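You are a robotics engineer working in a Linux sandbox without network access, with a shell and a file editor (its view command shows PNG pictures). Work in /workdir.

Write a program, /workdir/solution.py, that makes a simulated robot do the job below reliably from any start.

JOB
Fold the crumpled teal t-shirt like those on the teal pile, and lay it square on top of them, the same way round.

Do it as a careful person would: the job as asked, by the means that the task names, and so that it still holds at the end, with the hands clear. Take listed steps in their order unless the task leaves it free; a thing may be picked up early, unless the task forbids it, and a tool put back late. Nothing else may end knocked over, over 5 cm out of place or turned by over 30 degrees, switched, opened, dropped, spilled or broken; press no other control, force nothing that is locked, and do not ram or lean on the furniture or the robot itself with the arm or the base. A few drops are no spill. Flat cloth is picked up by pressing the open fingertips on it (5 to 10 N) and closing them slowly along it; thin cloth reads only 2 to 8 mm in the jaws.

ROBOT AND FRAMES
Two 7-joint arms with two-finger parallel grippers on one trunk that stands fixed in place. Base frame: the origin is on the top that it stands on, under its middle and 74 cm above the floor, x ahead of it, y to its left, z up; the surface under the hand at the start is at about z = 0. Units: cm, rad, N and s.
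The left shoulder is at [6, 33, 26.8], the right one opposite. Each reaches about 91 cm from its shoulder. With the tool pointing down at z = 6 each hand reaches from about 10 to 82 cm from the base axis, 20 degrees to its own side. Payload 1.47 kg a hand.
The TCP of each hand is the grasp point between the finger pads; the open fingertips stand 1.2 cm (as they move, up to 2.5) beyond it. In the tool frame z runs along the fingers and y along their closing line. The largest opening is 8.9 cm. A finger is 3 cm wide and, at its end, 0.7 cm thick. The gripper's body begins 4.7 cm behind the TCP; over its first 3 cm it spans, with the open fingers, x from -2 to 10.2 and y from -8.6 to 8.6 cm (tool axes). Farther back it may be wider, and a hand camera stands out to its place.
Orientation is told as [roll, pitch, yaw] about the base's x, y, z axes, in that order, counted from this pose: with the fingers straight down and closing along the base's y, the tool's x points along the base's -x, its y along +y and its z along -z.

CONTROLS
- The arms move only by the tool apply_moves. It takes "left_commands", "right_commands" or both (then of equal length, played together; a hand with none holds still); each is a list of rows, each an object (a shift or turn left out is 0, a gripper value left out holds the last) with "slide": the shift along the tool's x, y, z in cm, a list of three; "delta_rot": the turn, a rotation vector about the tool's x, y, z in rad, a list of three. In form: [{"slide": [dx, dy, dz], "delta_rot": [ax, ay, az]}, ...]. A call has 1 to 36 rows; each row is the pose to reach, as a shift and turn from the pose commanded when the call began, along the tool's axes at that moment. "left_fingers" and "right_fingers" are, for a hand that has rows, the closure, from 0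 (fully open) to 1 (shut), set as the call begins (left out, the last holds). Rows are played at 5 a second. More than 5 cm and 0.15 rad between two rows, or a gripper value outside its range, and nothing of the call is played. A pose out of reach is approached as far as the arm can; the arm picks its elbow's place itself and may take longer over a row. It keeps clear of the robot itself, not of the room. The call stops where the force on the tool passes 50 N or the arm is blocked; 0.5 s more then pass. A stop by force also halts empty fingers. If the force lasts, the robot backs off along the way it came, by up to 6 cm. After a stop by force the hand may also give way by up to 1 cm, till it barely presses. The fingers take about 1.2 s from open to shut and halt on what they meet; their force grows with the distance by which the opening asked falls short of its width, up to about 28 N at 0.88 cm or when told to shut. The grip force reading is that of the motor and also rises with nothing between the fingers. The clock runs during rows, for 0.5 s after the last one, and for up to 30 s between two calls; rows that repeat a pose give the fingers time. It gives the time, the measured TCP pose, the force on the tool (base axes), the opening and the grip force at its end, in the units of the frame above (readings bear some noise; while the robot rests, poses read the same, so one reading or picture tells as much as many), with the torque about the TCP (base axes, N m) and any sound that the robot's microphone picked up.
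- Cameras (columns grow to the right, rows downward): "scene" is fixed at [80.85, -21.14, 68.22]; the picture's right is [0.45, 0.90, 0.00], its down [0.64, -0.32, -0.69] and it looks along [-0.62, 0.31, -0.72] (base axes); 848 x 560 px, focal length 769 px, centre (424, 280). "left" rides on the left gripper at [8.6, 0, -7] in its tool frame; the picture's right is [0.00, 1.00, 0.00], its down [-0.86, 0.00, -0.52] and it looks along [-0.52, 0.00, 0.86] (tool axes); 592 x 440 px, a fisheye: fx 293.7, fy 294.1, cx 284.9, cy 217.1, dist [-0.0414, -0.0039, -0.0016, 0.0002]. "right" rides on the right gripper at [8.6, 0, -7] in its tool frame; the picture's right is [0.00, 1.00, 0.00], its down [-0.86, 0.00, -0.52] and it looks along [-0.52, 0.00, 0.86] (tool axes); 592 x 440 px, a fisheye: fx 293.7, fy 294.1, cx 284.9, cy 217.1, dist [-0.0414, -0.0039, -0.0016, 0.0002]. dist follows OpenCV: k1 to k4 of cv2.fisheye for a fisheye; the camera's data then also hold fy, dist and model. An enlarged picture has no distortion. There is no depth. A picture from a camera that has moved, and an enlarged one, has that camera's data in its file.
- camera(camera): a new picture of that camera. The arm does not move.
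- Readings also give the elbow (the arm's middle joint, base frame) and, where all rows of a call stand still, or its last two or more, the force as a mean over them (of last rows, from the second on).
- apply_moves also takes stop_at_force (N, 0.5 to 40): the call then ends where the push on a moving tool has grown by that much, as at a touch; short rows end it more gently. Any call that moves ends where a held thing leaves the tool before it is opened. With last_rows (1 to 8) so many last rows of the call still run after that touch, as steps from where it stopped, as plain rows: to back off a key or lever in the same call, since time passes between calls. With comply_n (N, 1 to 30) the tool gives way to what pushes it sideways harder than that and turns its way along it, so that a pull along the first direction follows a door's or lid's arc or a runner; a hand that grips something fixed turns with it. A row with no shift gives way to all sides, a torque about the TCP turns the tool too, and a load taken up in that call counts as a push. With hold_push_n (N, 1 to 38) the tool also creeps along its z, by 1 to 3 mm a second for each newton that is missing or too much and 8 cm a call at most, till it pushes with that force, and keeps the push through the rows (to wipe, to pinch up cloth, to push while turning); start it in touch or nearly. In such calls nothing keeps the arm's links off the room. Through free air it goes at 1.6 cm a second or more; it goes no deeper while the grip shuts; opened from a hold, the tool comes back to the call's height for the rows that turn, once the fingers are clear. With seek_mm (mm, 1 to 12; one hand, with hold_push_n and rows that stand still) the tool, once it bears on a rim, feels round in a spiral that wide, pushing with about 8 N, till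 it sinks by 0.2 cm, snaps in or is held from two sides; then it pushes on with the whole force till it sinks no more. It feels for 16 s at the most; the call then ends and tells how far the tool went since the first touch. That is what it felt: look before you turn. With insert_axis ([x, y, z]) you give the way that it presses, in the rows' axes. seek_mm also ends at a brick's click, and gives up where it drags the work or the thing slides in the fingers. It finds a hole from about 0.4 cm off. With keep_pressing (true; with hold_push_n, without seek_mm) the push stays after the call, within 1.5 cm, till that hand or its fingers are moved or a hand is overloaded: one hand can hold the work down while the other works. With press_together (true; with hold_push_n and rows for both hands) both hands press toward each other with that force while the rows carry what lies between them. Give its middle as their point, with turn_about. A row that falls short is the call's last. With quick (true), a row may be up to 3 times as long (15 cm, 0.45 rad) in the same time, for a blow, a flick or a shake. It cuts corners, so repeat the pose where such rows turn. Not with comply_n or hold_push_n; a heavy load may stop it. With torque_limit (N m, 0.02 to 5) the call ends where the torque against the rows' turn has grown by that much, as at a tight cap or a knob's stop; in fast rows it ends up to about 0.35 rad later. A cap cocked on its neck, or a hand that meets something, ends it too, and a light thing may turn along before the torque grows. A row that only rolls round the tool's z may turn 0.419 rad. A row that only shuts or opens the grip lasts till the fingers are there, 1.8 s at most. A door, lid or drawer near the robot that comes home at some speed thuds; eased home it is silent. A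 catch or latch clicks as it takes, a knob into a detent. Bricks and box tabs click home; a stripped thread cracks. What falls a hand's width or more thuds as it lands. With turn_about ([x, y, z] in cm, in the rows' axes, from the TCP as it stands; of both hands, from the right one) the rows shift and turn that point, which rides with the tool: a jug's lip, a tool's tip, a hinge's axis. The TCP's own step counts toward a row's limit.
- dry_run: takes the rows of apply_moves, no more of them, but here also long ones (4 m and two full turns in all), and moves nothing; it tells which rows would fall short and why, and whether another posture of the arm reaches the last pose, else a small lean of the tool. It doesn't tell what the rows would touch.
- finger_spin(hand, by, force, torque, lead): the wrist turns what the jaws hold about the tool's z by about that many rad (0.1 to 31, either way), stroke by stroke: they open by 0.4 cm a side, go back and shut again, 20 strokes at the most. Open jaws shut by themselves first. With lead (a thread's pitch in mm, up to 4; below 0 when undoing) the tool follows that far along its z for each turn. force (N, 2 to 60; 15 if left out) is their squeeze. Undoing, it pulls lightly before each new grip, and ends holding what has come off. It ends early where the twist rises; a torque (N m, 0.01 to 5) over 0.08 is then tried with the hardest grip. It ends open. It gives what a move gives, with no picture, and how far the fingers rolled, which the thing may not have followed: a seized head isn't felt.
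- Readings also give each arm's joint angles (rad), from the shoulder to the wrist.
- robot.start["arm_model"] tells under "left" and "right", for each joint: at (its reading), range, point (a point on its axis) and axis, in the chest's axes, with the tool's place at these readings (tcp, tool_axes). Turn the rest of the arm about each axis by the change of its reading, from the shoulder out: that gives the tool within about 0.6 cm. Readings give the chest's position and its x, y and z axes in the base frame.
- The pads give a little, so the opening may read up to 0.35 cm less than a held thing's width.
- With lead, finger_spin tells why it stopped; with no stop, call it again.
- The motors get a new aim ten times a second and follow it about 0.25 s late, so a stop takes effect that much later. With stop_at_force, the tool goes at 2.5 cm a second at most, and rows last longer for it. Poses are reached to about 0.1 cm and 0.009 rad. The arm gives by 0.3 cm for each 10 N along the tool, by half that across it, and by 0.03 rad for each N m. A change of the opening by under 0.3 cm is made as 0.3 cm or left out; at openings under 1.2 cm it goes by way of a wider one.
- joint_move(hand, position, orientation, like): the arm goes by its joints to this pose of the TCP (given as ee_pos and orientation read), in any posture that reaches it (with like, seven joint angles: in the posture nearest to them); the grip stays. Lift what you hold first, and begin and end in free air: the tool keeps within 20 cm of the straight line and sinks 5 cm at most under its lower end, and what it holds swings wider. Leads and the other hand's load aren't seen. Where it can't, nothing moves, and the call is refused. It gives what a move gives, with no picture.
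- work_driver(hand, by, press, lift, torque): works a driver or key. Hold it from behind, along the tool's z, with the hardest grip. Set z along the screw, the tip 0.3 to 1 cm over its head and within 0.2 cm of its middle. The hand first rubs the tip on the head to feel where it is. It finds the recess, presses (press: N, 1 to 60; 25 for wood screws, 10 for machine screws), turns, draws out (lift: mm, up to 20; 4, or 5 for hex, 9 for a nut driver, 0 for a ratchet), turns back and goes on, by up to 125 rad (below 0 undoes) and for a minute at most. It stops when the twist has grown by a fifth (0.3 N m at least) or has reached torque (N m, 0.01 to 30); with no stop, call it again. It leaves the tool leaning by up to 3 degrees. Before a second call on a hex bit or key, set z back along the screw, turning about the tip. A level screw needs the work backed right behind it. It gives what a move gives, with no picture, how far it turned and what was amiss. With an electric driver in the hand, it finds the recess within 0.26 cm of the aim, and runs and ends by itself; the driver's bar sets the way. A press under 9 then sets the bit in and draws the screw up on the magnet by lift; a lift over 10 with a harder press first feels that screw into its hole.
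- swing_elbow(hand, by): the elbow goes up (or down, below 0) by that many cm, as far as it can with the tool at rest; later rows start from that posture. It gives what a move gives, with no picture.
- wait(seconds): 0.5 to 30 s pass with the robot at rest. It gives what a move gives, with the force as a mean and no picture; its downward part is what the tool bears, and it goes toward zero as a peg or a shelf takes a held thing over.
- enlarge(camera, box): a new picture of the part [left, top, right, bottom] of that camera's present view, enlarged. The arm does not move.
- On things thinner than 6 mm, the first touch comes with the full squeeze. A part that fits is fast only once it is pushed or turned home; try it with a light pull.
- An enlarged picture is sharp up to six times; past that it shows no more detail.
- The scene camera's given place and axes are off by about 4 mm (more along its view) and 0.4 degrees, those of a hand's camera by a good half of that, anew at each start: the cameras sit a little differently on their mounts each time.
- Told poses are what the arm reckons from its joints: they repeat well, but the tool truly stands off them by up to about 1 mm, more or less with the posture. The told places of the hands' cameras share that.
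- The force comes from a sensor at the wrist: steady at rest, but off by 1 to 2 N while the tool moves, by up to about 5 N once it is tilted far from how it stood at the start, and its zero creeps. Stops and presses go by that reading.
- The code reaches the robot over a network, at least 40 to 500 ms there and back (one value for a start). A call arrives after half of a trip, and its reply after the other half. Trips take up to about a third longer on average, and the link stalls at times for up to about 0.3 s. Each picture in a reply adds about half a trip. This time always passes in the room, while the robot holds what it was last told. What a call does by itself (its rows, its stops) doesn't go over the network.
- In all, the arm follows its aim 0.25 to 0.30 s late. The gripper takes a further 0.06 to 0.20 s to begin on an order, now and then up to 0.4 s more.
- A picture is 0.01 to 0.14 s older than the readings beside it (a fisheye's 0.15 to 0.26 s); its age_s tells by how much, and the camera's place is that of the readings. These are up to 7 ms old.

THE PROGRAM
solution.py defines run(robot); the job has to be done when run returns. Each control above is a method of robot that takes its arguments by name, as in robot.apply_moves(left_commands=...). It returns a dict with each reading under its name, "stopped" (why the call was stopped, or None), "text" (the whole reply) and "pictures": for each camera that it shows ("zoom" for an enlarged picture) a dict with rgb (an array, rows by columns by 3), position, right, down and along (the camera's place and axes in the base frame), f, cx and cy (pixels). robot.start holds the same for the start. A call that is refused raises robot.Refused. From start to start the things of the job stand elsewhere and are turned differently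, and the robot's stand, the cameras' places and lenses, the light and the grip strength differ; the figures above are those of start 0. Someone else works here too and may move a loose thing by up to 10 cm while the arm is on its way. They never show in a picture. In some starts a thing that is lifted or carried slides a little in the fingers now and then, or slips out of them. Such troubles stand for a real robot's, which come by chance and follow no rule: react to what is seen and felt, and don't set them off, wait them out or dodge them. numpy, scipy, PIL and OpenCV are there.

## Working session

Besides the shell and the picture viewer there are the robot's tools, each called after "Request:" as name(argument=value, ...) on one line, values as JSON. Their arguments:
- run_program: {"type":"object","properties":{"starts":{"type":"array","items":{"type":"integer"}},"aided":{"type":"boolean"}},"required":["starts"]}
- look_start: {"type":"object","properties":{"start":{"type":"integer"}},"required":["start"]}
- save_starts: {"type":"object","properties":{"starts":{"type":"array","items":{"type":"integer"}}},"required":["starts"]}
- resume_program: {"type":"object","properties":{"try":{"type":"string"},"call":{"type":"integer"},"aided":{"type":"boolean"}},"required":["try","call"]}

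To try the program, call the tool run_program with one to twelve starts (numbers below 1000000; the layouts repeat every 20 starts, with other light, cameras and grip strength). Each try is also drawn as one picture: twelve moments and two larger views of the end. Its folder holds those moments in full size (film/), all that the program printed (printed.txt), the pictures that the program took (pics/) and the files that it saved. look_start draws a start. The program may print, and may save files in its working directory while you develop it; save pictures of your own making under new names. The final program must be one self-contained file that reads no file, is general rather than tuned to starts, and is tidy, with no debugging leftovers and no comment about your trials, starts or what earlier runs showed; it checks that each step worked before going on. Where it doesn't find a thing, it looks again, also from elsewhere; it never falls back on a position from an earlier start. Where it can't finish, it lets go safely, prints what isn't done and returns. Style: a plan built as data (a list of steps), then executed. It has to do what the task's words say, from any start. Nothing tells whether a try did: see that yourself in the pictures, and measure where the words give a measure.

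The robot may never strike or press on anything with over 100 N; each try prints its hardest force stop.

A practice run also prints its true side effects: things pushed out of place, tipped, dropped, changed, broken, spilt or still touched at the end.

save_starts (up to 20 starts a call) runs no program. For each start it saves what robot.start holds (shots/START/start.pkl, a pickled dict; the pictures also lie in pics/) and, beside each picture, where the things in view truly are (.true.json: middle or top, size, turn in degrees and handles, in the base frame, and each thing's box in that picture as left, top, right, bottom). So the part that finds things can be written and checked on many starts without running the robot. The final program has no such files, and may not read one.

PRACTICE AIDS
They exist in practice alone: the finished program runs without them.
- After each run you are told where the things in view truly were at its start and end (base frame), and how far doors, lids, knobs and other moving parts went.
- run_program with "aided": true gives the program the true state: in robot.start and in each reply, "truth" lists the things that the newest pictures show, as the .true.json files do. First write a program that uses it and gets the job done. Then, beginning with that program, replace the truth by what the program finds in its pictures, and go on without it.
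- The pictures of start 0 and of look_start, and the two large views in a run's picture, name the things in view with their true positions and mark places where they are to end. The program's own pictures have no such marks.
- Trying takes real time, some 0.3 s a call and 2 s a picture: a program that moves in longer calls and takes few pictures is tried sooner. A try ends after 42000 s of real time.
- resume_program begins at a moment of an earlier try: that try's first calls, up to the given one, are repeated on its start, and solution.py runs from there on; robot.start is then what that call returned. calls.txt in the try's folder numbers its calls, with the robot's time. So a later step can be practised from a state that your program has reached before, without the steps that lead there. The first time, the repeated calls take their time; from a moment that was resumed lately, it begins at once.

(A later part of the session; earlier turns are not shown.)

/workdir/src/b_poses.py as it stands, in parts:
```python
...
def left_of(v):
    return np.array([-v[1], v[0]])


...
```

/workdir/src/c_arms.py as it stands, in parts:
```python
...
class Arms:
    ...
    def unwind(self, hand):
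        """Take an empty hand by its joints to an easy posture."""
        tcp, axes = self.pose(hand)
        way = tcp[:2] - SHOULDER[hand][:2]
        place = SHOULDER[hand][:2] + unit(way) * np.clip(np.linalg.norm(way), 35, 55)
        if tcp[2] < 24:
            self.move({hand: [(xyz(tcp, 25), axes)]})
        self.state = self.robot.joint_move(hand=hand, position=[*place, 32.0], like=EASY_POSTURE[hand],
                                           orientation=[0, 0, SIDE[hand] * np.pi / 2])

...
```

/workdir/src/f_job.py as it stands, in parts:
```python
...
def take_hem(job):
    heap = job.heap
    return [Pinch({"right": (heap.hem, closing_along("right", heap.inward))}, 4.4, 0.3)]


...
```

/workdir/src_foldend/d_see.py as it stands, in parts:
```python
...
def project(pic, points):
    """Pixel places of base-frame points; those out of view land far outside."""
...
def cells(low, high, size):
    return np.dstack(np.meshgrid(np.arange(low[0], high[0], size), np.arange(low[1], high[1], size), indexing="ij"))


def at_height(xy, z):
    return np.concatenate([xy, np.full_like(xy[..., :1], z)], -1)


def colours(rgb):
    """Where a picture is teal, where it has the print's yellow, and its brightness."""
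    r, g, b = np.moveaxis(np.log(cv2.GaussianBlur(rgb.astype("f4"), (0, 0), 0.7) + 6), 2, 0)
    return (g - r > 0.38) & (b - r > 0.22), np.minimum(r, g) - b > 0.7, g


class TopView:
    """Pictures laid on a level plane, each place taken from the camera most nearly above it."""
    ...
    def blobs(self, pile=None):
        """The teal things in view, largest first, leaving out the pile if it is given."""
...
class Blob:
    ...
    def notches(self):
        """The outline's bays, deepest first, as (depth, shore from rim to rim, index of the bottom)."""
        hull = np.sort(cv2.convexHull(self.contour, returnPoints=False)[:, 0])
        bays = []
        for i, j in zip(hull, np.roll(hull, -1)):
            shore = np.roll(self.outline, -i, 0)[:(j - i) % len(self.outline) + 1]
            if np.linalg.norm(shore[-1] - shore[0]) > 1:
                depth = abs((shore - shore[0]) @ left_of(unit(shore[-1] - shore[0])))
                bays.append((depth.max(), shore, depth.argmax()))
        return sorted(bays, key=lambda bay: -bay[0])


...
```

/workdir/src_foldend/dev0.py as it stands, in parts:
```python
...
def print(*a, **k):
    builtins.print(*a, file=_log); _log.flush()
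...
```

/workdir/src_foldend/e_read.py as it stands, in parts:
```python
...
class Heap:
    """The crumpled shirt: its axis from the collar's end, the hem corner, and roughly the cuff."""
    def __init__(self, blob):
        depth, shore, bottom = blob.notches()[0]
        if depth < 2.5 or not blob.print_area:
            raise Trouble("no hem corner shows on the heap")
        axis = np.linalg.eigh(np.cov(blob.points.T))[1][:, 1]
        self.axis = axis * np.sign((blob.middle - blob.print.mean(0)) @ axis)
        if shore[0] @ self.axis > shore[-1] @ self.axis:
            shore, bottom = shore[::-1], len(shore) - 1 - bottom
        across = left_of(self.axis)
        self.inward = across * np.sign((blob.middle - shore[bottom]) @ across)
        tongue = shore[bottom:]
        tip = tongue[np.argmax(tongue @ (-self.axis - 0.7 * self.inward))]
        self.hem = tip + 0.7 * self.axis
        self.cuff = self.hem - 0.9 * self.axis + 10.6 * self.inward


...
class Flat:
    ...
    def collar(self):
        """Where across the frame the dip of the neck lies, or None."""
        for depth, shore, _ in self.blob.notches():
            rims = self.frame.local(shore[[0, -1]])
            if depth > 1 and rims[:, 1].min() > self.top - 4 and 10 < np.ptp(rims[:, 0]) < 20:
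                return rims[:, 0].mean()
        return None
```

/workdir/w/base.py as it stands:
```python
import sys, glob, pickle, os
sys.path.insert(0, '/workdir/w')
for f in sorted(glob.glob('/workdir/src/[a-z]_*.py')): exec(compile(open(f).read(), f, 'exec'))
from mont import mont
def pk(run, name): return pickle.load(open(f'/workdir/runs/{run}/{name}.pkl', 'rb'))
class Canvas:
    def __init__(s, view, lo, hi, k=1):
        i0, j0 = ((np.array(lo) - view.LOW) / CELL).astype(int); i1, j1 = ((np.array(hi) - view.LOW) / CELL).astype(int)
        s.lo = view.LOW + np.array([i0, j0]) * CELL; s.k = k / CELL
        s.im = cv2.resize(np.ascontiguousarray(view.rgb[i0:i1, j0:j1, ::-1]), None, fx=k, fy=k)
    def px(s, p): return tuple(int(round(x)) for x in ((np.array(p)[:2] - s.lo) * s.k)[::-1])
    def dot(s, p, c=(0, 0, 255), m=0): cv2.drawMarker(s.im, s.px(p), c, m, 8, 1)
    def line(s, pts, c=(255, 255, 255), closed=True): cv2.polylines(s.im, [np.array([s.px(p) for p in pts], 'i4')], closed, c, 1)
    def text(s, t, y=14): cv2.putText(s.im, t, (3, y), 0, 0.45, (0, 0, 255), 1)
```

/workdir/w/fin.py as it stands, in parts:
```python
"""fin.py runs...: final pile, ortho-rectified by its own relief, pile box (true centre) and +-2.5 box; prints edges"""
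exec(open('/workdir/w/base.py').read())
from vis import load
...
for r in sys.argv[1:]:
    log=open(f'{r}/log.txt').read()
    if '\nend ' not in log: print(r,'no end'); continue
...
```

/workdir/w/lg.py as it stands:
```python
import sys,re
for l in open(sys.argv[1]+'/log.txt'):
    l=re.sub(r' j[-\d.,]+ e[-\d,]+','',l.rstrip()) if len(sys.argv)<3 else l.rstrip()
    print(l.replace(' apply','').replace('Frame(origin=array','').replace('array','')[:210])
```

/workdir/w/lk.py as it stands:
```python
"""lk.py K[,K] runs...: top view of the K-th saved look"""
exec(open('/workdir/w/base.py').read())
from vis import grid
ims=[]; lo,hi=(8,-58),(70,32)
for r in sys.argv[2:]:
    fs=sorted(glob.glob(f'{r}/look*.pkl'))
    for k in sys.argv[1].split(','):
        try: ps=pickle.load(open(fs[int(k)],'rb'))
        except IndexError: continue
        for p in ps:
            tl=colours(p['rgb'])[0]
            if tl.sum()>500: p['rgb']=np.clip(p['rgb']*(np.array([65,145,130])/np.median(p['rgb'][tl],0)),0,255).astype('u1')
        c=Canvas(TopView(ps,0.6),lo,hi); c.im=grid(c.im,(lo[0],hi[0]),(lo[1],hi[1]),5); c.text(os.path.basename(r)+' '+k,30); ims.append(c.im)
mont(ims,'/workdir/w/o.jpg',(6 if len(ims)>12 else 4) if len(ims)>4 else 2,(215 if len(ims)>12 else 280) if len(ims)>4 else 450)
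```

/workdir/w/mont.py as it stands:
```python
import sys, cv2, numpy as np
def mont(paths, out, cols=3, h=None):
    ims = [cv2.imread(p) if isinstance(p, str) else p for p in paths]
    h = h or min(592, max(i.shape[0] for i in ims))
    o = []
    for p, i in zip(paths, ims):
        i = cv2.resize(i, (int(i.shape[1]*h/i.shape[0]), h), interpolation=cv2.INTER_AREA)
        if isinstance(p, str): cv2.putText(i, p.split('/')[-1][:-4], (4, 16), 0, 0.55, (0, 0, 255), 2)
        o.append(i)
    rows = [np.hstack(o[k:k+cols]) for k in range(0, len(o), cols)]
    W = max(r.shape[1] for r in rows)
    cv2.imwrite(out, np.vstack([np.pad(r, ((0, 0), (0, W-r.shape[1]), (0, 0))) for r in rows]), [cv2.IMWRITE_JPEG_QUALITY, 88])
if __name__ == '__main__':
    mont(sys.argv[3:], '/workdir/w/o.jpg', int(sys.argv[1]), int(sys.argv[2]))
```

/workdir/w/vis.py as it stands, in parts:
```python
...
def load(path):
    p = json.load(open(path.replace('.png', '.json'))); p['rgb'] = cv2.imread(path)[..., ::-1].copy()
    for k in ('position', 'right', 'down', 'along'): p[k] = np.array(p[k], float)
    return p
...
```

View /workdir/w/o1.jpg

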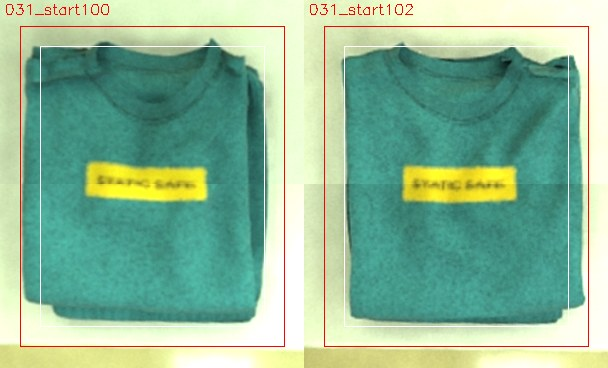

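View /workdir/w/o.jpg

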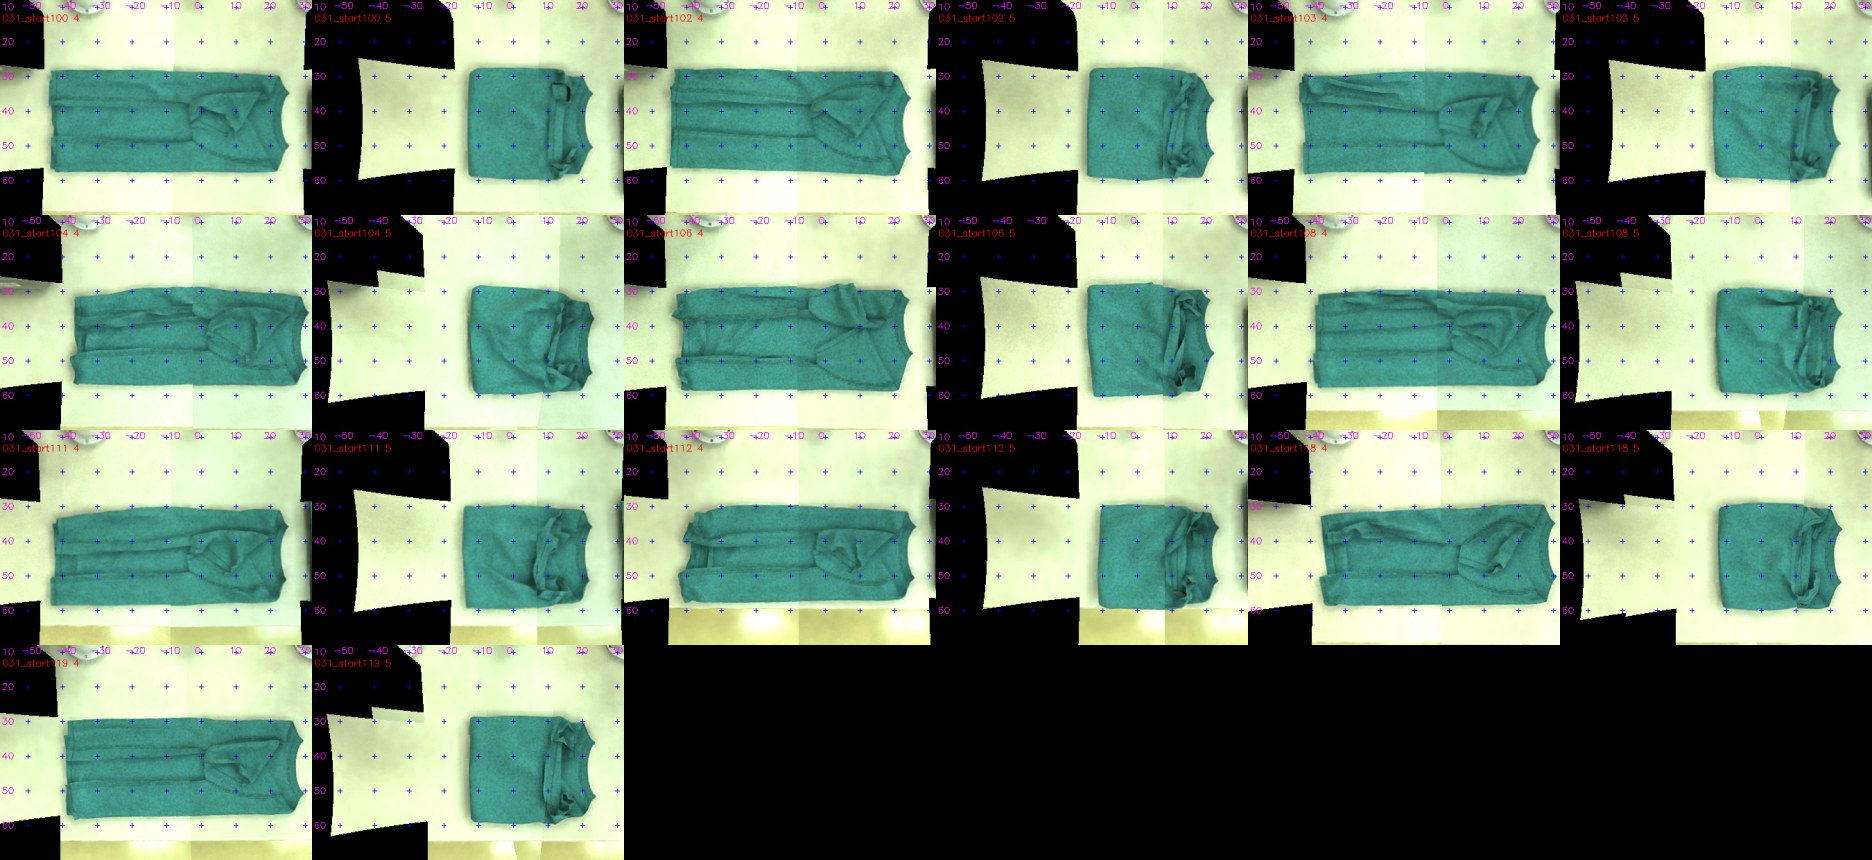

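```bash
cd /workdir; grep -n "== fold_up_hem" -B3 -A40 runs/031_start101/log.txt | cut -c1-480; python3 w/lg.py runs/031_start107 | cut -c1-200 | tail -n 52; python3 w/lk.py 0,1,2,3,4 runs/031_start107 runs/031_start101
```

```text
76-#85 t=145 apply 42.3,11.6,38.1 o0.00,0.35,1.57 F-0.5,0.4,-0.4 w8.89 g0 j0.6,-0.3,-0.2,2.0,0.3,1.3,-1.2 e3,36,56 | 42.4,-45.7,38.0 o0.00,0.35,-1.57 F-0.1,-0.2,-0.1 w8.89 g0 j0.0,-0.2,-0.5,1.8,0.2,1.7,-2.0 e4,-35,56
77-flat Frame(origin=array([58.62, 15.4 ]), u=array([ 1.  , -0.04])) len 67.5 collar -15.798240158294119 sides [[-28.2, 0.0], [-27.9, -0.0], [-28.7, -0.1], [-28.9, -0.1], [-29.2, -0.1], [-28.2, -0.2], [-27.3, 0.2]]
78-   TRUTH  [[49.1, -53.2, 1.2], [34.7, -51.3, 1.9], [44.4, -1.7, 2.4], [39.1, 1.5, 0.8]] neck [42.7, 13.1, 0.2] open 0.55 top 4.7 pile ([42.0, 34.9, 2.9], 91.0)
79:== fold_up_hem
80-back 0 half 11.02492954849604
81-#88 t=149 apply 32.0,-16.2,24.4 o0.00,0.00,1.53 F-0.3,0.3,-0.3 w4.36 g0 j0.9,0.3,0.2,1.6,-0.1,1.2,-0.5 e13,22,53 | 55.2,-50.8,24.5 o-0.00,0.01,-1.61 F0.3,0.3,-0.3 w4.39 g0 j0.0,0.2,-0.4,1.8,0.1,1.2,-1.9 e16,-35,55
82-#89 t=152 apply 30.1,-38.4,13.1 o-0.19,0.72,1.98 F-0.6,0.5,-0.3 w4.36 g0 j1.5,0.8,-0.3,1.6,-0.5,0.2,0.7 e9,9,45 | 55.4,-51.2,12.2 o-0.07,0.01,-2.18 F0.2,0.2,-0.1 w4.39 g0 j0.3,0.5,-0.7,1.9,0.4,1.0,-1.6 e23,-32,51 left hand out of reach, approached as far as the arm can: row 8 (row 8: the arm would meet the other arm; short by 2.4 cm and 0.087 rad)
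83-#90 t=153 apply 29.5,-43.4,10.5 o-0.18,0.89,2.11 F-1.4,0.4,0.0 w4.36 g0 j1.7,1.0,-0.6,1.3,-0.5,0.1,1.1 e6,5,38 | 55.4,-51.0,9.2 o-0.09,0.01,-2.32 F0.4,0.0,-0.2 w4.39 g0 j0.3,0.5,-0.7,1.9,0.4,1.0,-1.5 e24,-32,50 left hand out of reach, approached as far as the arm can: row 3 (row 3: the arm would meet the other arm; short by 3.7 cm and 0.14 rad)
84-#91 t=154 apply 29.5,-43.4,10.3 o-0.18,0.89,2.11 F-1.1,0.4,-0.3 w4.36 g0 j1.7,1.0,-0.6,1.3,-0.5,0.1,1.1 e6,5,38 | 55.3,-51.0,9.2 o-0.09,0.01,-2.32 F0.1,0.1,-0.3 w4.39 g0 j0.3,0.5,-0.7,1.9,0.4,1.0,-1.5 e24,-32,50 left hand out of reach, approached as far as the arm can: row 1 (row 1: the arm would meet the other arm; short by 1.7 cm and 0.07 rad)
85-#92 t=156 apply 29.5,-43.5,10.4 o-0.18,0.89,2.11 F-1.0,0.4,-0.4 w4.36 g0 j1.7,1.0,-0.6,1.3,-0.5,0.1,1.1 e6,5,38 | 55.4,-51.1,9.1 o-0.10,0.01,-2.32 F-0.1,0.1,-0.1 w4.39 g0 j0.2,0.5,-0.7,1.9,0.4,1.0,-1.5 e24,-32,50 left hand out of reach, approached as far as the arm can: row 1 (row 1: the arm would meet the other arm; short by 3.6 cm and 0.122 rad)
86-TROUBLE a pose is out of reach
#14 t=17 54.0,-0.6,26.0 o-0.00,0.35,1.57 F-0.4,0.2,-0.2 w8.89 g0 | 58.9,-45.7,25.9 o-0.00,0.35,-1.57 F0.3,0.3,0.2 w8.89 g0
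#17 t=19 48.9,1.4,26.0 o-0.00,0.35,1.57 F-0.3,0.1,-0.5 w8.89 g0 | 58.9,-45.6,26.0 o-0.00,0.35,-1.57 F0.2,0.1,0.1 w8.89 g0
#20 t=21 43.9,-0.6,26.0 o-0.00,0.35,1.58 F0.0,0.0,-0.4 w8.89 g0 | 58.9,-45.6,26.0 o-0.00,0.35,-1.57 F0.0,0.1,0.0 w8.89 g0
cuff [48.93 -6.26] [49.98 -7.84] 5.630831 hem [58.9  -9.97]
#24 t=24 49.8,-7.6,12.4 o0.00,0.00,0.93 F0.3,-0.2,-0.1 w3.96 g0 | 58.9,-45.6,26.0 o-0.00,0.35,-1.57 F0.1,0.6,0.2 w8.89 g0
#26 t=26 49.9,-7.6,7.3 o0.00,0.00,0.93 F0.0,-0.1,0.1 w3.96 g0 | 58.9,-45.6,26.0 o-0.00,0.35,-1.57 F0.1,0.4,-0.3 w8.89 g0
#27 t=28 49.9,-7.6,7.3 o0.00,0.00,0.93 F0.3,0.0,0.0 w0.25 g28 | 58.9,-45.6,26.0 o-0.00,0.35,-1.57 F0.1,0.5,0.2 w8.89 g0
#28 t=30 33.8,-3.8,19.9 o-0.00,-0.00,0.94 F0.3,-0.2,-0.3 w0.25 g28 | 58.9,-45.6,26.0 o-0.00,0.35,-1.57 F-0.1,0.6,0.0 w8.89 g0
   TRUTH  [[62.5, -9.0, 0.2], [58.7, -5.4, 0.2], [57.8, -8.5, 0.5], [37.4, -3.4, 17.2]] neck [42.1, -27.8, 1.1] open 0.3 top 18.7 pile ([47.0, 35.0, 2.9], 91.0)
== take_hem
#30 t=33 33.9,-3.9,19.9 o-0.00,-0.00,0.94 F0.2,0.1,-0.3 w0.25 g28 | 59.1,-9.9,7.8 o0.00,0.00,-2.01 F0.4,0.4,0.1 w4.39 g0
#31 t=36 33.9,-3.9,19.9 o-0.00,-0.00,0.93 F0.2,-0.1,-0.5 w0.25 g27 | 58.9,-10.0,2.8 o0.00,0.01,-2.01 F0.1,0.2,1.9 w4.43 g0
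#32 t=38 33.9,-3.9,19.9 o-0.00,-0.00,0.93 F0.2,-0.1,-0.5 w0.25 g28 | 59.0,-9.9,2.9 o-0.01,-0.01,-2.01 F-0.2,1.7,5.6 w0.43 g13
#33 t=39 33.9,-3.9,19.9 o-0.00,-0.00,0.93 F0.1,-0.1,-0.4 w0.25 g28 | 59.0,-9.9,2.9 o-0.00,-0.00,-2.01 F-0.6,1.0,5.4 w0.4 g28
   TRUTH  [[62.9, -9.0, 0.2], [58.8, -5.4, 0.2], [59.4, -9.1, 0.8], [37.4, -3.6, 17.2]] neck [42.1, -27.8, 1.0] open 0.3 top 18.7 pile ([47.0, 35.0, 2.9], 91.0)
== hang
#35 t=44 37.4,6.4,54.0 o0.00,0.00,1.57 F0.1,-0.4,-0.8 w0.25 g28 | 37.4,-44.8,53.6 o0.00,-0.00,-1.57 F0.8,0.7,-0.3 w0.4 g28
#36 t=44 37.5,7.4,54.0 o0.00,0.00,1.57 F0.1,-0.5,-1.0 w0.25 g28 | 37.4,-45.7,53.7 o0.00,-0.00,-1.57 F0.2,1.0,-0.7 w0.4 g28
#37 t=45 37.5,8.4,54.0 o0.00,0.00,1.57 F0.3,-0.6,-1.0 w0.25 g28 | 37.4,-46.8,53.7 o0.00,-0.00,-1.57 F0.5,1.2,-0.4 w0.4 g28
#38 t=46 37.5,9.3,53.9 o0.00,0.00,1.57 F0.2,-0.8,-1.3 w0.25 g28 | 37.5,-47.8,53.6 o0.00,-0.00,-1.57 F0.6,1.5,-0.6 w0.4 g28
span 57.13075401128774
   TRUTH  [[47.1, 1.3, 0.2], [42.2, -43.0, 0.5], [37.5, -47.0, 51.6], [41.1, 11.4, 51.2]] neck [32.7, -20.5, 39.8] open 0.2 top 52.9 pile ([47.0, 35.0, 2.9], 91.0)
== lay_out
#40 t=49 15.9,24.4,62.1 o-0.00,0.56,1.57 F-0.5,-0.4,-0.9 w0.25 g28 | 16.0,-31.3,70.7 o0.00,0.70,-1.57 F0.8,0.7,-0.5 w0.36 g28
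#41 t=55 73.0,5.5,4.9 o-0.11,0.04,1.57 F-0.2,0.0,-0.1 w0.25 g28 | 64.4,-49.7,5.8 o0.00,0.01,-1.57 F-0.1,0.6,-0.2 w0.4 g28
#42 t=60 43.2,4.5,4.2 o-0.35,0.01,1.57 F0.2,0.2,-0.1 w0.25 g28 | 49.7,-51.0,4.4 o0.35,0.00,-1.57 F0.8,0.5,0.6 w0.36 g27
#43 t=61 43.3,4.5,4.3 o-0.36,0.01,1.57 F0.2,0.1,-0.3 w3.13 g0 | 49.7,-51.0,4.4 o0.35,0.00,-1.57 F0.8,0.7,0.4 w3.1 g0
#44 t=62 41.9,4.4,16.0 o-0.35,0.01,1.57 F0.0,0.0,-0.3 w3.13 g0 | 48.4,-51.1,16.2 o0.35,-0.00,-1.57 F1.0,0.4,0.1 w3.1 g0
#46 t=65 41.5,10.9,38.0 o-0.00,0.35,1.57 F-0.2,0.0,-0.6 w8.89 g0 | 41.4,-46.4,38.0 o0.00,0.35,-1.57 F0.7,0.6,0.0 w8.89 g0
flat ([59.77, 11.8 ]), u=([ 1.  , -0.02])) len 62.0 collar None sides [[-16.7, -0.8], [-38.3, -0.1], [-39.3, 0.5], [-39.7, 0.3], [-40.3, -0.1], [-40.3, 0.1], [-9.9, 0.5]]
   TRUTH  [[20.0, 3.9, 0.2], [21.9, -38.3, 0.1], [50.9, -50.5, 3.4], [43.9, 9.9, 1.4]] neck [55.5, -23.7, 0.6] open 0.61 top 4.1 pile ([47.0, 35.0, 2.9], 91.0)
== take_far_side
#49 t=68 58.7,4.4,7.6 o0.15,-0.00,1.55 F-0.3,0.3,-0.1 w4.36 g0 | 57.7,-48.5,7.7 o-0.15,0.01,-1.59 F0.2,0.7,0.4 w4.36 g0
#52 t=71 58.8,4.4,2.9 o0.15,-0.00,1.55 F0.1,0.4,0.7 w4.36 g1 | 57.6,-48.6,2.7 o-0.15,-0.01,-1.59 F0.4,-0.1,1.4 w4.36 g1
#53 t=73 58.7,4.4,2.7 o0.15,0.00,1.55 F-0.8,-0.2,2.1 w0.25 g28 | 57.7,-48.7,2.9 o-0.14,0.00,-1.59 F-0.9,0.5,3.6 w0.58 g28
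#54 t=74 58.8,4.4,2.8 o0.15,0.00,1.55 F-0.8,-0.1,1.6 w4.03 g0 | 57.7,-48.7,2.9 o-0.14,0.00,-1.59 F-1.0,0.7,3.7 w0.58 g28
#55 t=76 57.7,4.5,7.5 o0.15,0.00,1.55 F-0.1,-0.2,-0.2 w6.44 g0 | 57.7,-48.6,2.9 o-0.14,0.00,-1.59 F-0.9,0.8,3.7 w0.58 g28
#57 t=78 57.8,4.4,2.6 o0.15,0.00,1.55 F-0.6,0.7,2.1 w6.44 g0 | 57.7,-48.7,2.9 o-0.14,0.00,-1.59 F-0.8,0.7,3.9 w0.58 g28
#58 t=81 57.7,4.4,2.8 o0.15,0.00,1.54 F-0.4,0.0,0.3 w0.36 g28 | 57.7,-48.6,2.9 o-0.14,0.00,-1.59 F-0.9,0.8,3.8 w0.58 g28
#59 t=85 22.4,8.3,42.4 o0.00,0.11,1.57 F0.0,-0.2,-1.0 w0.36 g28 | 22.6,-43.7,42.4 o-0.01,0.10,-1.57 F0.3,0.9,-0.2 w0.5 g28
#60 t=86 22.3,8.8,42.3 o0.00,0.11,1.57 F-0.2,-0.1,-0.9 w0.36 g28 | 22.6,-44.2,42.5 o-0.01,0.10,-1.57 F0.6,1.0,-0.3 w0.5 g28
#61 t=87 22.4,9.3,42.4 o0.00,0.11,1.57 F-0.2,-0.3,-0.9 w0.36 g28 | 22.6,-44.7,42.5 o-0.01,0.10,-1.57 F0.5,1.3,-0.2 w0.5 g28
#62 t=88 22.4,9.8,42.4 o0.00,0.11,1.57 F0.2,-0.7,-1.1 w0.36 g28 | 22.7,-45.2,42.4 o-0.01,0.10,-1.57 F0.2,1.2,-0.2 w0.5 g28
#63 t=89 22.4,10.3,42.4 o0.00,0.11,1.57 F-0.1,-1.2,-1.0 w0.36 g28 | 22.7,-45.7,42.5 o-0.01,0.10,-1.57 F0.4,1.7,-0.2 w0.5 g28
   TRUTH  [[16.9, 4.4, 0.2], [21.8, -38.7, 0.2], [19.3, -45.6, 33.2], [22.3, 14.8, 27.7]] neck [21.6, -20.6, 17.4] open 0.12 top 43.0 pile ([47.0, 35.0, 2.9], 91.0)
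== lay_again
#65 t=92 57.9,8.1,4.0 o0.49,0.00,1.57 F0.0,-0.8,0.8 w0.36 g27 | 57.8,-46.5,3.8 o-0.50,0.01,-1.56 F0.7,0.5,1.2 w0.5 g28
#66 t=94 57.9,8.2,3.9 o0.49,0.00,1.57 F-0.3,0.2,-0.5 w3.1 g0 | 57.7,-46.4,3.7 o-0.50,0.01,-1.56 F0.0,0.7,0.3 w3.13 g0
#67 t=96 59.8,8.2,15.5 o0.49,0.00,1.57 F-0.5,0.3,-0.2 w3.1 g0 | 59.6,-46.4,15.2 o-0.50,0.01,-1.56 F0.2,0.3,0.2 w3.13 g0
#69 t=99 41.5,10.9,38.0 o0.00,0.35,1.57 F-0.1,0.1,-0.3 w8.89 g0 | 41.4,-46.3,38.0 o0.00,0.35,-1.57 F0.4,0.4,0.5 w8.89 g0
flat ([58.07, 15.6 ]), u=([ 1.  , -0.01])) len 63.6 collar None sides [[-14.6, 0.6], [-39.7, -0.3], [-39.3, 0.1], [-39.4, 0.2], [-39.5, -0.3], [-39.2, -0.2], [-22.0, 0.8]]
TROUBLE the shirt does not lie spread out face down
```

View /workdir/w/o.jpg

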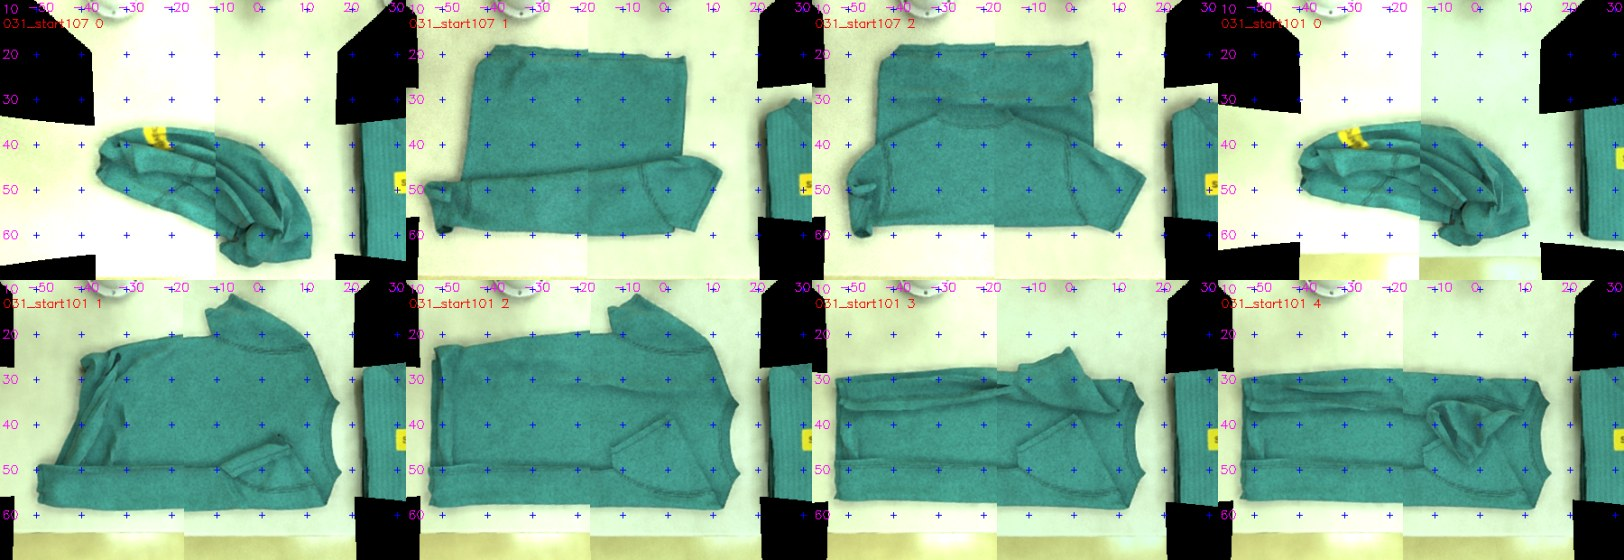

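```bash
cd /workdir; cat > w/hp.py <<'E'
exec(open('/workdir/w/base.py').read())
import re
ims=[]
for r in sys.argv[1:]:
    log=open(f'{r}/log.txt').read()
    m=re.search(r'cuff (\[.*?\]) (\[.*?\]) (\S+) hem (\[.*?\])',log)
    if not m: continue
    ps=pickle.load(open(sorted(glob.glob(f'{r}/look*.pkl'))[0],'rb'))
    tv=TopView(ps,0.6); b=[x for x in tv.blobs() if x.middle[1]<20][0]; h=Heap(b)
    T=[np.array(eval(x)) for x in re.findall(r'TRUTH  (\[\[.*?\]\])',log)]
    loc=lambda p:np.round([(p[:2]-h.hem)@h.axis,(p[:2]-h.hem)@h.inward,p[2]],1).tolist()
    w=re.search(r'== take_hem(.*?)TRUTH',log,re.S).group(1).strip().split('\n')[-1]
    print(r[5:],[loc(p) for p in T[0]],'after',[loc(p) for p in T[1][:3]],re.findall(r' w(\S+)',w)[-1],'hang z',T[3][:3,2] if len(T)>3 else '')
    g=cells((-12,-12),(12,12),0.08); xy=h.hem+g[...,1:]*h.axis-g[...,:1]*h.inward*-1
    best=min(ps,key=lambda p:np.linalg.norm(p['position'][:2]-h.hem))
    im=cv2.remap(best['rgb'],*project(best,at_height(xy,0.6)),cv2.INTER_CUBIC)
    tl=colours(im)[0]; im=np.ascontiguousarray(np.clip(im*(np.array([65,145,130])/np.median(im[tl],0)),0,255).astype('u1')[...,::-1])
    cv2.line(im,(150,150-27),(150,150+27),(0,0,255),1)
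    for k,p in enumerate(T[0]):
        a,c,_=loc(p); cv2.putText(im,str(k),(int(150+a/0.08)-4,int(150+c/0.08)+4),0,0.45,(255,0,255),1)
    cv2.putText(im,r[5:],(4,14),0,0.5,(0,0,255),1); ims.append(im)
mont(ims,'/workdir/w/o.jpg',6,300)
E
python3 w/hp.py runs/031_start*
```

```text
031_start100 [[-0.6, 0.1, 0.2], [1.1, 4.9, 0.2], [-2.1, 4.6, 0.5], [0.8, 10.2, 6.8]] after [[-0.6, 0.1, 0.2], [1.1, 4.9, 0.2], [-2.1, 4.6, 0.5]] 0.26 hang z [51.2  5.7  0.4]
031_start101 [[-1.2, 0.5, 0.2], [0.5, 5.4, 0.2], [-2.8, 5.0, 0.5], [0.1, 10.7, 6.8]] after [[-1.2, 0.4, 0.2], [0.5, 5.4, 0.2], [-2.8, 4.9, 0.5]] 0.25 hang z [51.1  6.   0.5]
031_start102 [[-0.5, 0.0, 0.2], [1.3, 4.9, 0.2], [-2.0, 4.5, 0.5], [1.1, 10.2, 6.8]] after [[-0.5, 0.0, 0.2], [1.3, 4.9, 0.2], [-1.9, 4.5, 0.5]] 0.27 hang z [51.2  7.3  0.4]
031_start103 [[-0.9, 0.8, 0.2], [0.7, 5.7, 0.2], [-2.5, 5.2, 0.5], [0.3, 10.9, 6.8]] after [[-0.9, 0.7, 0.2], [0.7, 5.7, 0.2], [-2.5, 5.2, 0.5]] 0.23 hang z [50.3  5.9  0.5]
031_start104 [[-0.7, 0.2, 0.2], [1.1, 5.0, 0.2], [-2.2, 4.7, 0.5], [0.6, 10.3, 6.8]] after [[-0.6, 0.1, 0.2], [1.1, 5.0, 0.2], [-2.2, 4.6, 0.5]] 0.23 hang z [51.2  5.7  0.5]
031_start106 [[-0.7, 0.5, 0.2], [0.9, 5.4, 0.2], [-2.3, 5.0, 0.5], [0.5, 10.7, 6.8]] after [[-0.7, 0.5, 0.2], [0.9, 5.4, 0.2], [-2.3, 4.9, 0.5]] 0.26 hang z [49.9  6.6  0.4]
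031_start107 [[2.5, -2.7, 0.2], [4.0, 2.1, 0.2], [0.8, 1.7, 0.5], [3.6, 7.5, 6.8]] after [[2.4, -2.8, 0.2], [4.0, 2.1, 0.2], [0.9, 1.6, 0.5]] 0.4 hang z [ 0.2  0.5 51.6]
031_start108 [[-0.7, 0.0, 0.2], [1.1, 4.8, 0.2], [-2.2, 4.5, 0.5], [0.8, 10.1, 6.8]] after [[-0.7, 0.0, 0.2], [1.1, 4.8, 0.2], [-2.2, 4.5, 0.5]] 0.27 hang z [51.1  5.9  0.4]
031_start111 [[-0.7, 0.4, 0.2], [1.1, 5.3, 0.2], [-2.1, 4.9, 0.5], [0.8, 10.7, 6.8]] after [[-0.7, 0.4, 0.2], [1.1, 5.3, 0.2], [-2.1, 4.9, 0.5]] 0.24 hang z [51.4  6.1  0.4]
031_start112 [[-0.8, 0.2, 0.2], [1.0, 5.0, 0.2], [-2.3, 4.6, 0.5], [0.7, 10.3, 6.8]] after [[-0.7, 0.1, 0.2], [1.0, 5.0, 0.2], [-2.3, 4.6, 0.5]] 0.24 hang z [51.3  6.1  0.5]
031_start118 [[-0.9, 0.6, 0.2], [0.8, 5.5, 0.2], [-2.6, 5.1, 0.5], [0.3, 10.7, 6.8]] after [[-1.0, 0.5, 0.2], [0.8, 5.5, 0.2], [-2.6, 5.0, 0.5]] 0.24 hang z [49.9  5.7  0.4]
031_start119 [[-0.3, 0.1, 0.2], [1.5, 5.0, 0.2], [-1.8, 4.6, 0.5], [1.2, 10.3, 6.8]] after [[-0.3, 0.1, 0.2], [1.5, 5.0, 0.2], [-1.8, 4.5, 0.5]] 0.28 hang z [51.4  6.9  0.4]
```

View /workdir/w/o.jpg

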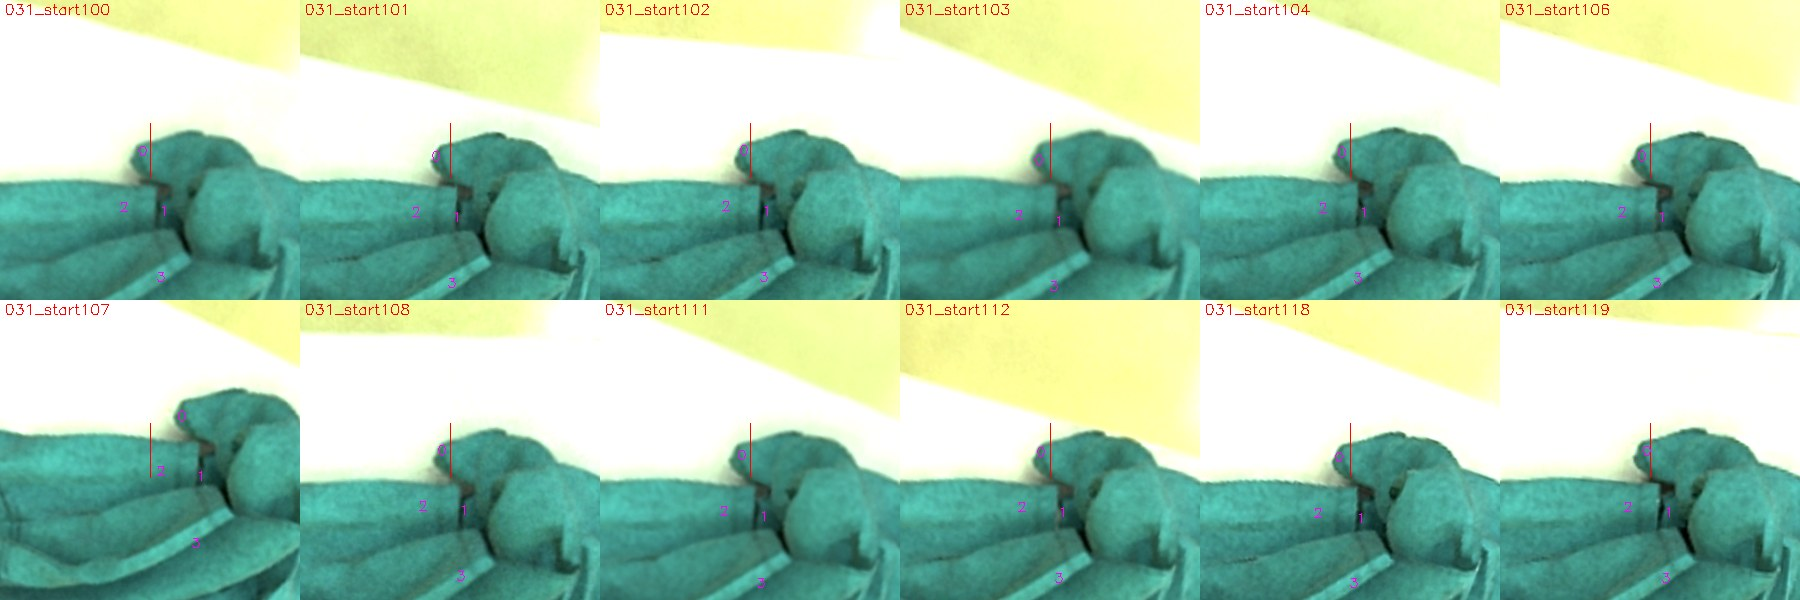

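```bash
cd /workdir; python3 - <<'E'
import re
s=open('src/e_read.py').read()
s=s.replace("""            shore, bottom = shore[::-1], len(shore) - 1 - bottom
        across = left_of(self.axis)
        self.inward = across * np.sign((blob.middle - shore[bottom]) @ across)
        tongue = shore[bottom:]
""","""            shore = shore[::-1]
        across = left_of(self.axis)
        self.inward = across * np.sign((blob.middle - shore[-1]) @ across)
        tongue = shore[np.linalg.norm(shore - shore[-1], axis=1) < 6]
""").replace("depth, shore, bottom = blob.notches()[0]","depth, shore = blob.notches()[0]").replace("for depth, shore, _ in self.blob","for depth, shore in self.blob")
open('src/e_read.py','w').write(s)
s=open('src/d_see.py').read()
s=s.replace("as (depth, shore from rim to rim, index of the bottom)","as (depth, shore from rim to rim)").replace("bays.append((depth.max(), shore, depth.argmax()))","bays.append((depth.max(), shore))")
open('src/d_see.py','w').write(s)
E
cat w/base.py; cat > w/hq.py <<'E'
exec(open('/workdir/w/base.py').read())
import re
out=[]
for r in sys.argv[1:]:
    try: log=open(f'{r}/log.txt').read()
    except: continue
    m=re.search(r'cuff (\[.*?\]) (\[.*?\]) (\S+) hem (\[.*?\])',log); T=re.findall(r'TRUTH  (\[\[.*?\]\])',log)
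    fs=sorted(glob.glob(f'{r}/look*.pkl'))
    if not m or not T or not fs: continue
    ps=pickle.load(open(fs[0],'rb')); T=np.array(eval(T[0]))
    tv=TopView(ps,0.6); b=min(tv.blobs(),key=lambda b:np.linalg.norm(b.middle-T[1,:2])); h=Heap(b)
    e=[(T[0,:2]-h.hem)@h.axis,(T[0,:2]-h.hem)@h.inward]; out.append(e)
    if np.linalg.norm(np.subtract(e,[-0.7,0.3]))>0.7: print(r,np.round(e,1))
print(len(out),np.mean(out,0),np.std(out,0),np.min(out,0),np.max(out,0))
E
python3 w/hq.py runs/0[123]*_start*; python3 - <<'E'
import pickle
s=pickle.load(open('/workdir/shots/0/start.pkl','rb')); print(s['arm_model'])
E
```

```text
import sys, glob, pickle, os
sys.path.insert(0, '/workdir/w')
for f in sorted(glob.glob('/workdir/src/[a-z]_*.py')): exec(compile(open(f).read(), f, 'exec'))
from mont import mont
def pk(run, name): return pickle.load(open(f'/workdir/runs/{run}/{name}.pkl', 'rb'))
class Canvas:
    def __init__(s, view, lo, hi, k=1):
        i0, j0 = ((np.array(lo) - view.LOW) / CELL).astype(int); i1, j1 = ((np.array(hi) - view.LOW) / CELL).astype(int)
        s.lo = view.LOW + np.array([i0, j0]) * CELL; s.k = k / CELL
        s.im = cv2.resize(np.ascontiguousarray(view.rgb[i0:i1, j0:j1, ::-1]), None, fx=k, fy=k)
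    def px(s, p): return tuple(int(round(x)) for x in ((np.array(p)[:2] - s.lo) * s.k)[::-1])
    def dot(s, p, c=(0, 0, 255), m=0): cv2.drawMarker(s.im, s.px(p), c, m, 8, 1)
    def line(s, pts, c=(255, 255, 255), closed=True): cv2.polylines(s.im, [np.array([s.px(p) for p in pts], 'i4')], closed, c, 1)
    def text(s, t, y=14): cv2.putText(s.im, t, (3, y), 0, 0.45, (0, 0, 255), 1)
runs/031_start107 [-1.   0.9]
60 [-0.74699826  0.27223272] [0.2227046  0.24815956] [-1.23825476 -0.20040939] [-0.28261494  0.94730107]
{'left': {'at': [0.66392, -0.37647, -0.28449, 2.21028, -0.10769, 1.29242, -2.71311], 'range': [[-3.05433, 3.05433], [-2.02458, 2.05949], [-3.05433, 3.05433], [-0.05236, 3.15905], [-3.05433, 3.05433], [-1.65806, 3.10669], [-3.05433, 3.05433]], 'point': [[6.0, 33.0, 0.0], [6.0, 33.0, 0.0], [-2.48, 39.64, 27.25], [2.11, 37.91, 29.1], [34.36, 24.13, 27.21], [34.36, 24.13, 27.21], [41.3, 20.96, 17.53]], 'axis': [[0.0, 0.0, -1.0], [0.6162, 0.7876, 0.0], [0.2895, -0.2265, -0.93], [0.3859, 0.9168, -0.1032], [-0.8757, 0.3992, 0.2718], [0.4148, 0.9099, 0.0002], [-0.003, 0.0011, 1.0]], 'slides': [False, False, False, False, False, False, False], 'tcp': [41.34, 20.94, 2.55], 'tool_axes': [[-1.0, -0.0006, -0.003], [-0.0006, 1.0, -0.0011], [0.003, -0.0011, -1.0]]}, 'right': {'at': [1.42506, -0.54262, -0.84928, 2.14292, -0.40509, 1.39417, -2.41205], 'range': [[-3.05433, 3.05433], [-2.02458, 2.05949], [-3.05433, 3.05433], [-0.05236, 3.15905], [-3.05433, 3.05433], [-1.65806, 3.10669], [-3.05433, 3.05433]], 'point': [[6.0, -33.0, 0.0], [6.0, -33.0, 0.0], [3.8, -47.97, 25.09], [8.13, -45.61, 26.88], [36.25, -24.59, 27.84], [36.25, -24.59, 27.84], [41.91, -19.54, 18.13]], 'axis': [[0.0, 0.0, 1.0], [-0.9894, 0.1452, 0.0], [-0.075, -0.511, 0.8563], [-0.5602, 0.732, 0.3877], [0.7342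, 0.6555, -0.1769], [-0.6661, 0.7459, -0.0001], [-0.0008, -0.0008, -1.0]], 'slides': [False, False, False, False, False, False, False], 'tcp': [41.9, -19.55, 3.15], 'tool_axes': [[-1.0, 0.0006, 0.0008], [0.0006, 1.0, -0.0008], [-0.0008, -0.0008, -1.0]]}}
```

Request:
look_start(start=5)

```text
t: 0.0
left_ee_pos: [42.49, 18.41, 26.77]
left_orientation: [0.0, 0.0, 0.0]
left_ft_force: [0.0, 0.0, 0.0]
left_torque: [0.0, 0.0, 0.0]
left_gripper_width: 8.88
left_grip_force: 0.1
left_joint angles: [1.276, -0.41, -0.773, 2.206, -0.298, 1.251, -2.499]
left_elbow: [7.11, 42.01, 55.19]
right_ee_pos: [34.12, -19.19, 34.19]
right_orientation: [-0.002, 0.0, 0.0]
right_ft_force: [0.0, 0.0, 0.0]
right_torque: [0.0, 0.0, 0.0]
right_gripper_width: 8.88
right_grip_force: 0.1
right_joint angles: [1.059, -0.632, -0.422, 2.217, -0.246, 1.517, -2.416]
right_elbow: [1.31, -45.8, 53.3]
chest position: [0.02, -0.01, 26.82]
chest axes: [[1.0, 0.0, 0.0], [0.0, 1.0, 0.0], [0.0, 0.0, 1.0]]
pictures: runs/032_start5/pics/000_scene.png, runs/032_start5/pics/000_right.png, runs/032_start5/pics/000_left.png
```

Request:
look_start(start=17)

```text
t: 0.0
left_ee_pos: [41.52, 20.48, 25.37]
left_orientation: [-0.002, -0.002, 0.0]
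left_ft_force: [0.0, 0.0, 0.0]
left_torque: [0.0, 0.0, 0.0]
left_gripper_width: 8.88
left_grip_force: 0.1
left_joint angles: [1.269, -0.496, -0.796, 2.285, -0.367, 1.239, -2.478]
left_elbow: [6.4, 44.3, 54.3]
right_ee_pos: [43.48, -15.81, 29.11]
right_orientation: [0.0, 0.0, 0.0]
right_ft_force: [0.0, 0.0, 0.0]
right_torque: [0.0, 0.0, 0.0]
right_gripper_width: 8.88
right_grip_force: 0.1
right_joint angles: [1.155, -0.286, -0.642, 2.091, -0.176, 1.286, -2.559]
right_elbow: [7.21, -38.08, 56.1]
chest position: [0.0, 0.0, 26.81]
chest axes: [[1.0, -0.0002, 0.0], [0.0002, 1.0, 0.0], [0.0, 0.0, 1.0]]
pictures: runs/033_start17/pics/000_scene.png, runs/033_start17/pics/000_right.png, runs/033_start17/pics/000_left.png
```

```bash
cd /workdir; python3 w/mont.py 2 560 runs/032_start5/pics/000_scene.png runs/033_start17/pics/000_scene.png; cat w/ly.py; ls shots
```

```text
exec(open('/workdir/w/base.py').read())
ims=[]
for r in sys.argv[1:]:
    for f in sorted(glob.glob(f'{r}/lay*.pkl'))[-2:]:
        ps=pickle.load(open(f,'rb')); m=np.mean([p['position'][:2] for p in ps],0)
        c=Canvas(TopView(ps,6),m-[38,28],m+[14,28],1.3); c.text(r[5:]+f[-7:-4]); ims.append(c.im)
mont(ims,'/workdir/w/o.jpg',5,330)
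0
1
10
11
12
13
14
15
16
17
18
19
2
3
4
5
6
7
8
9
```

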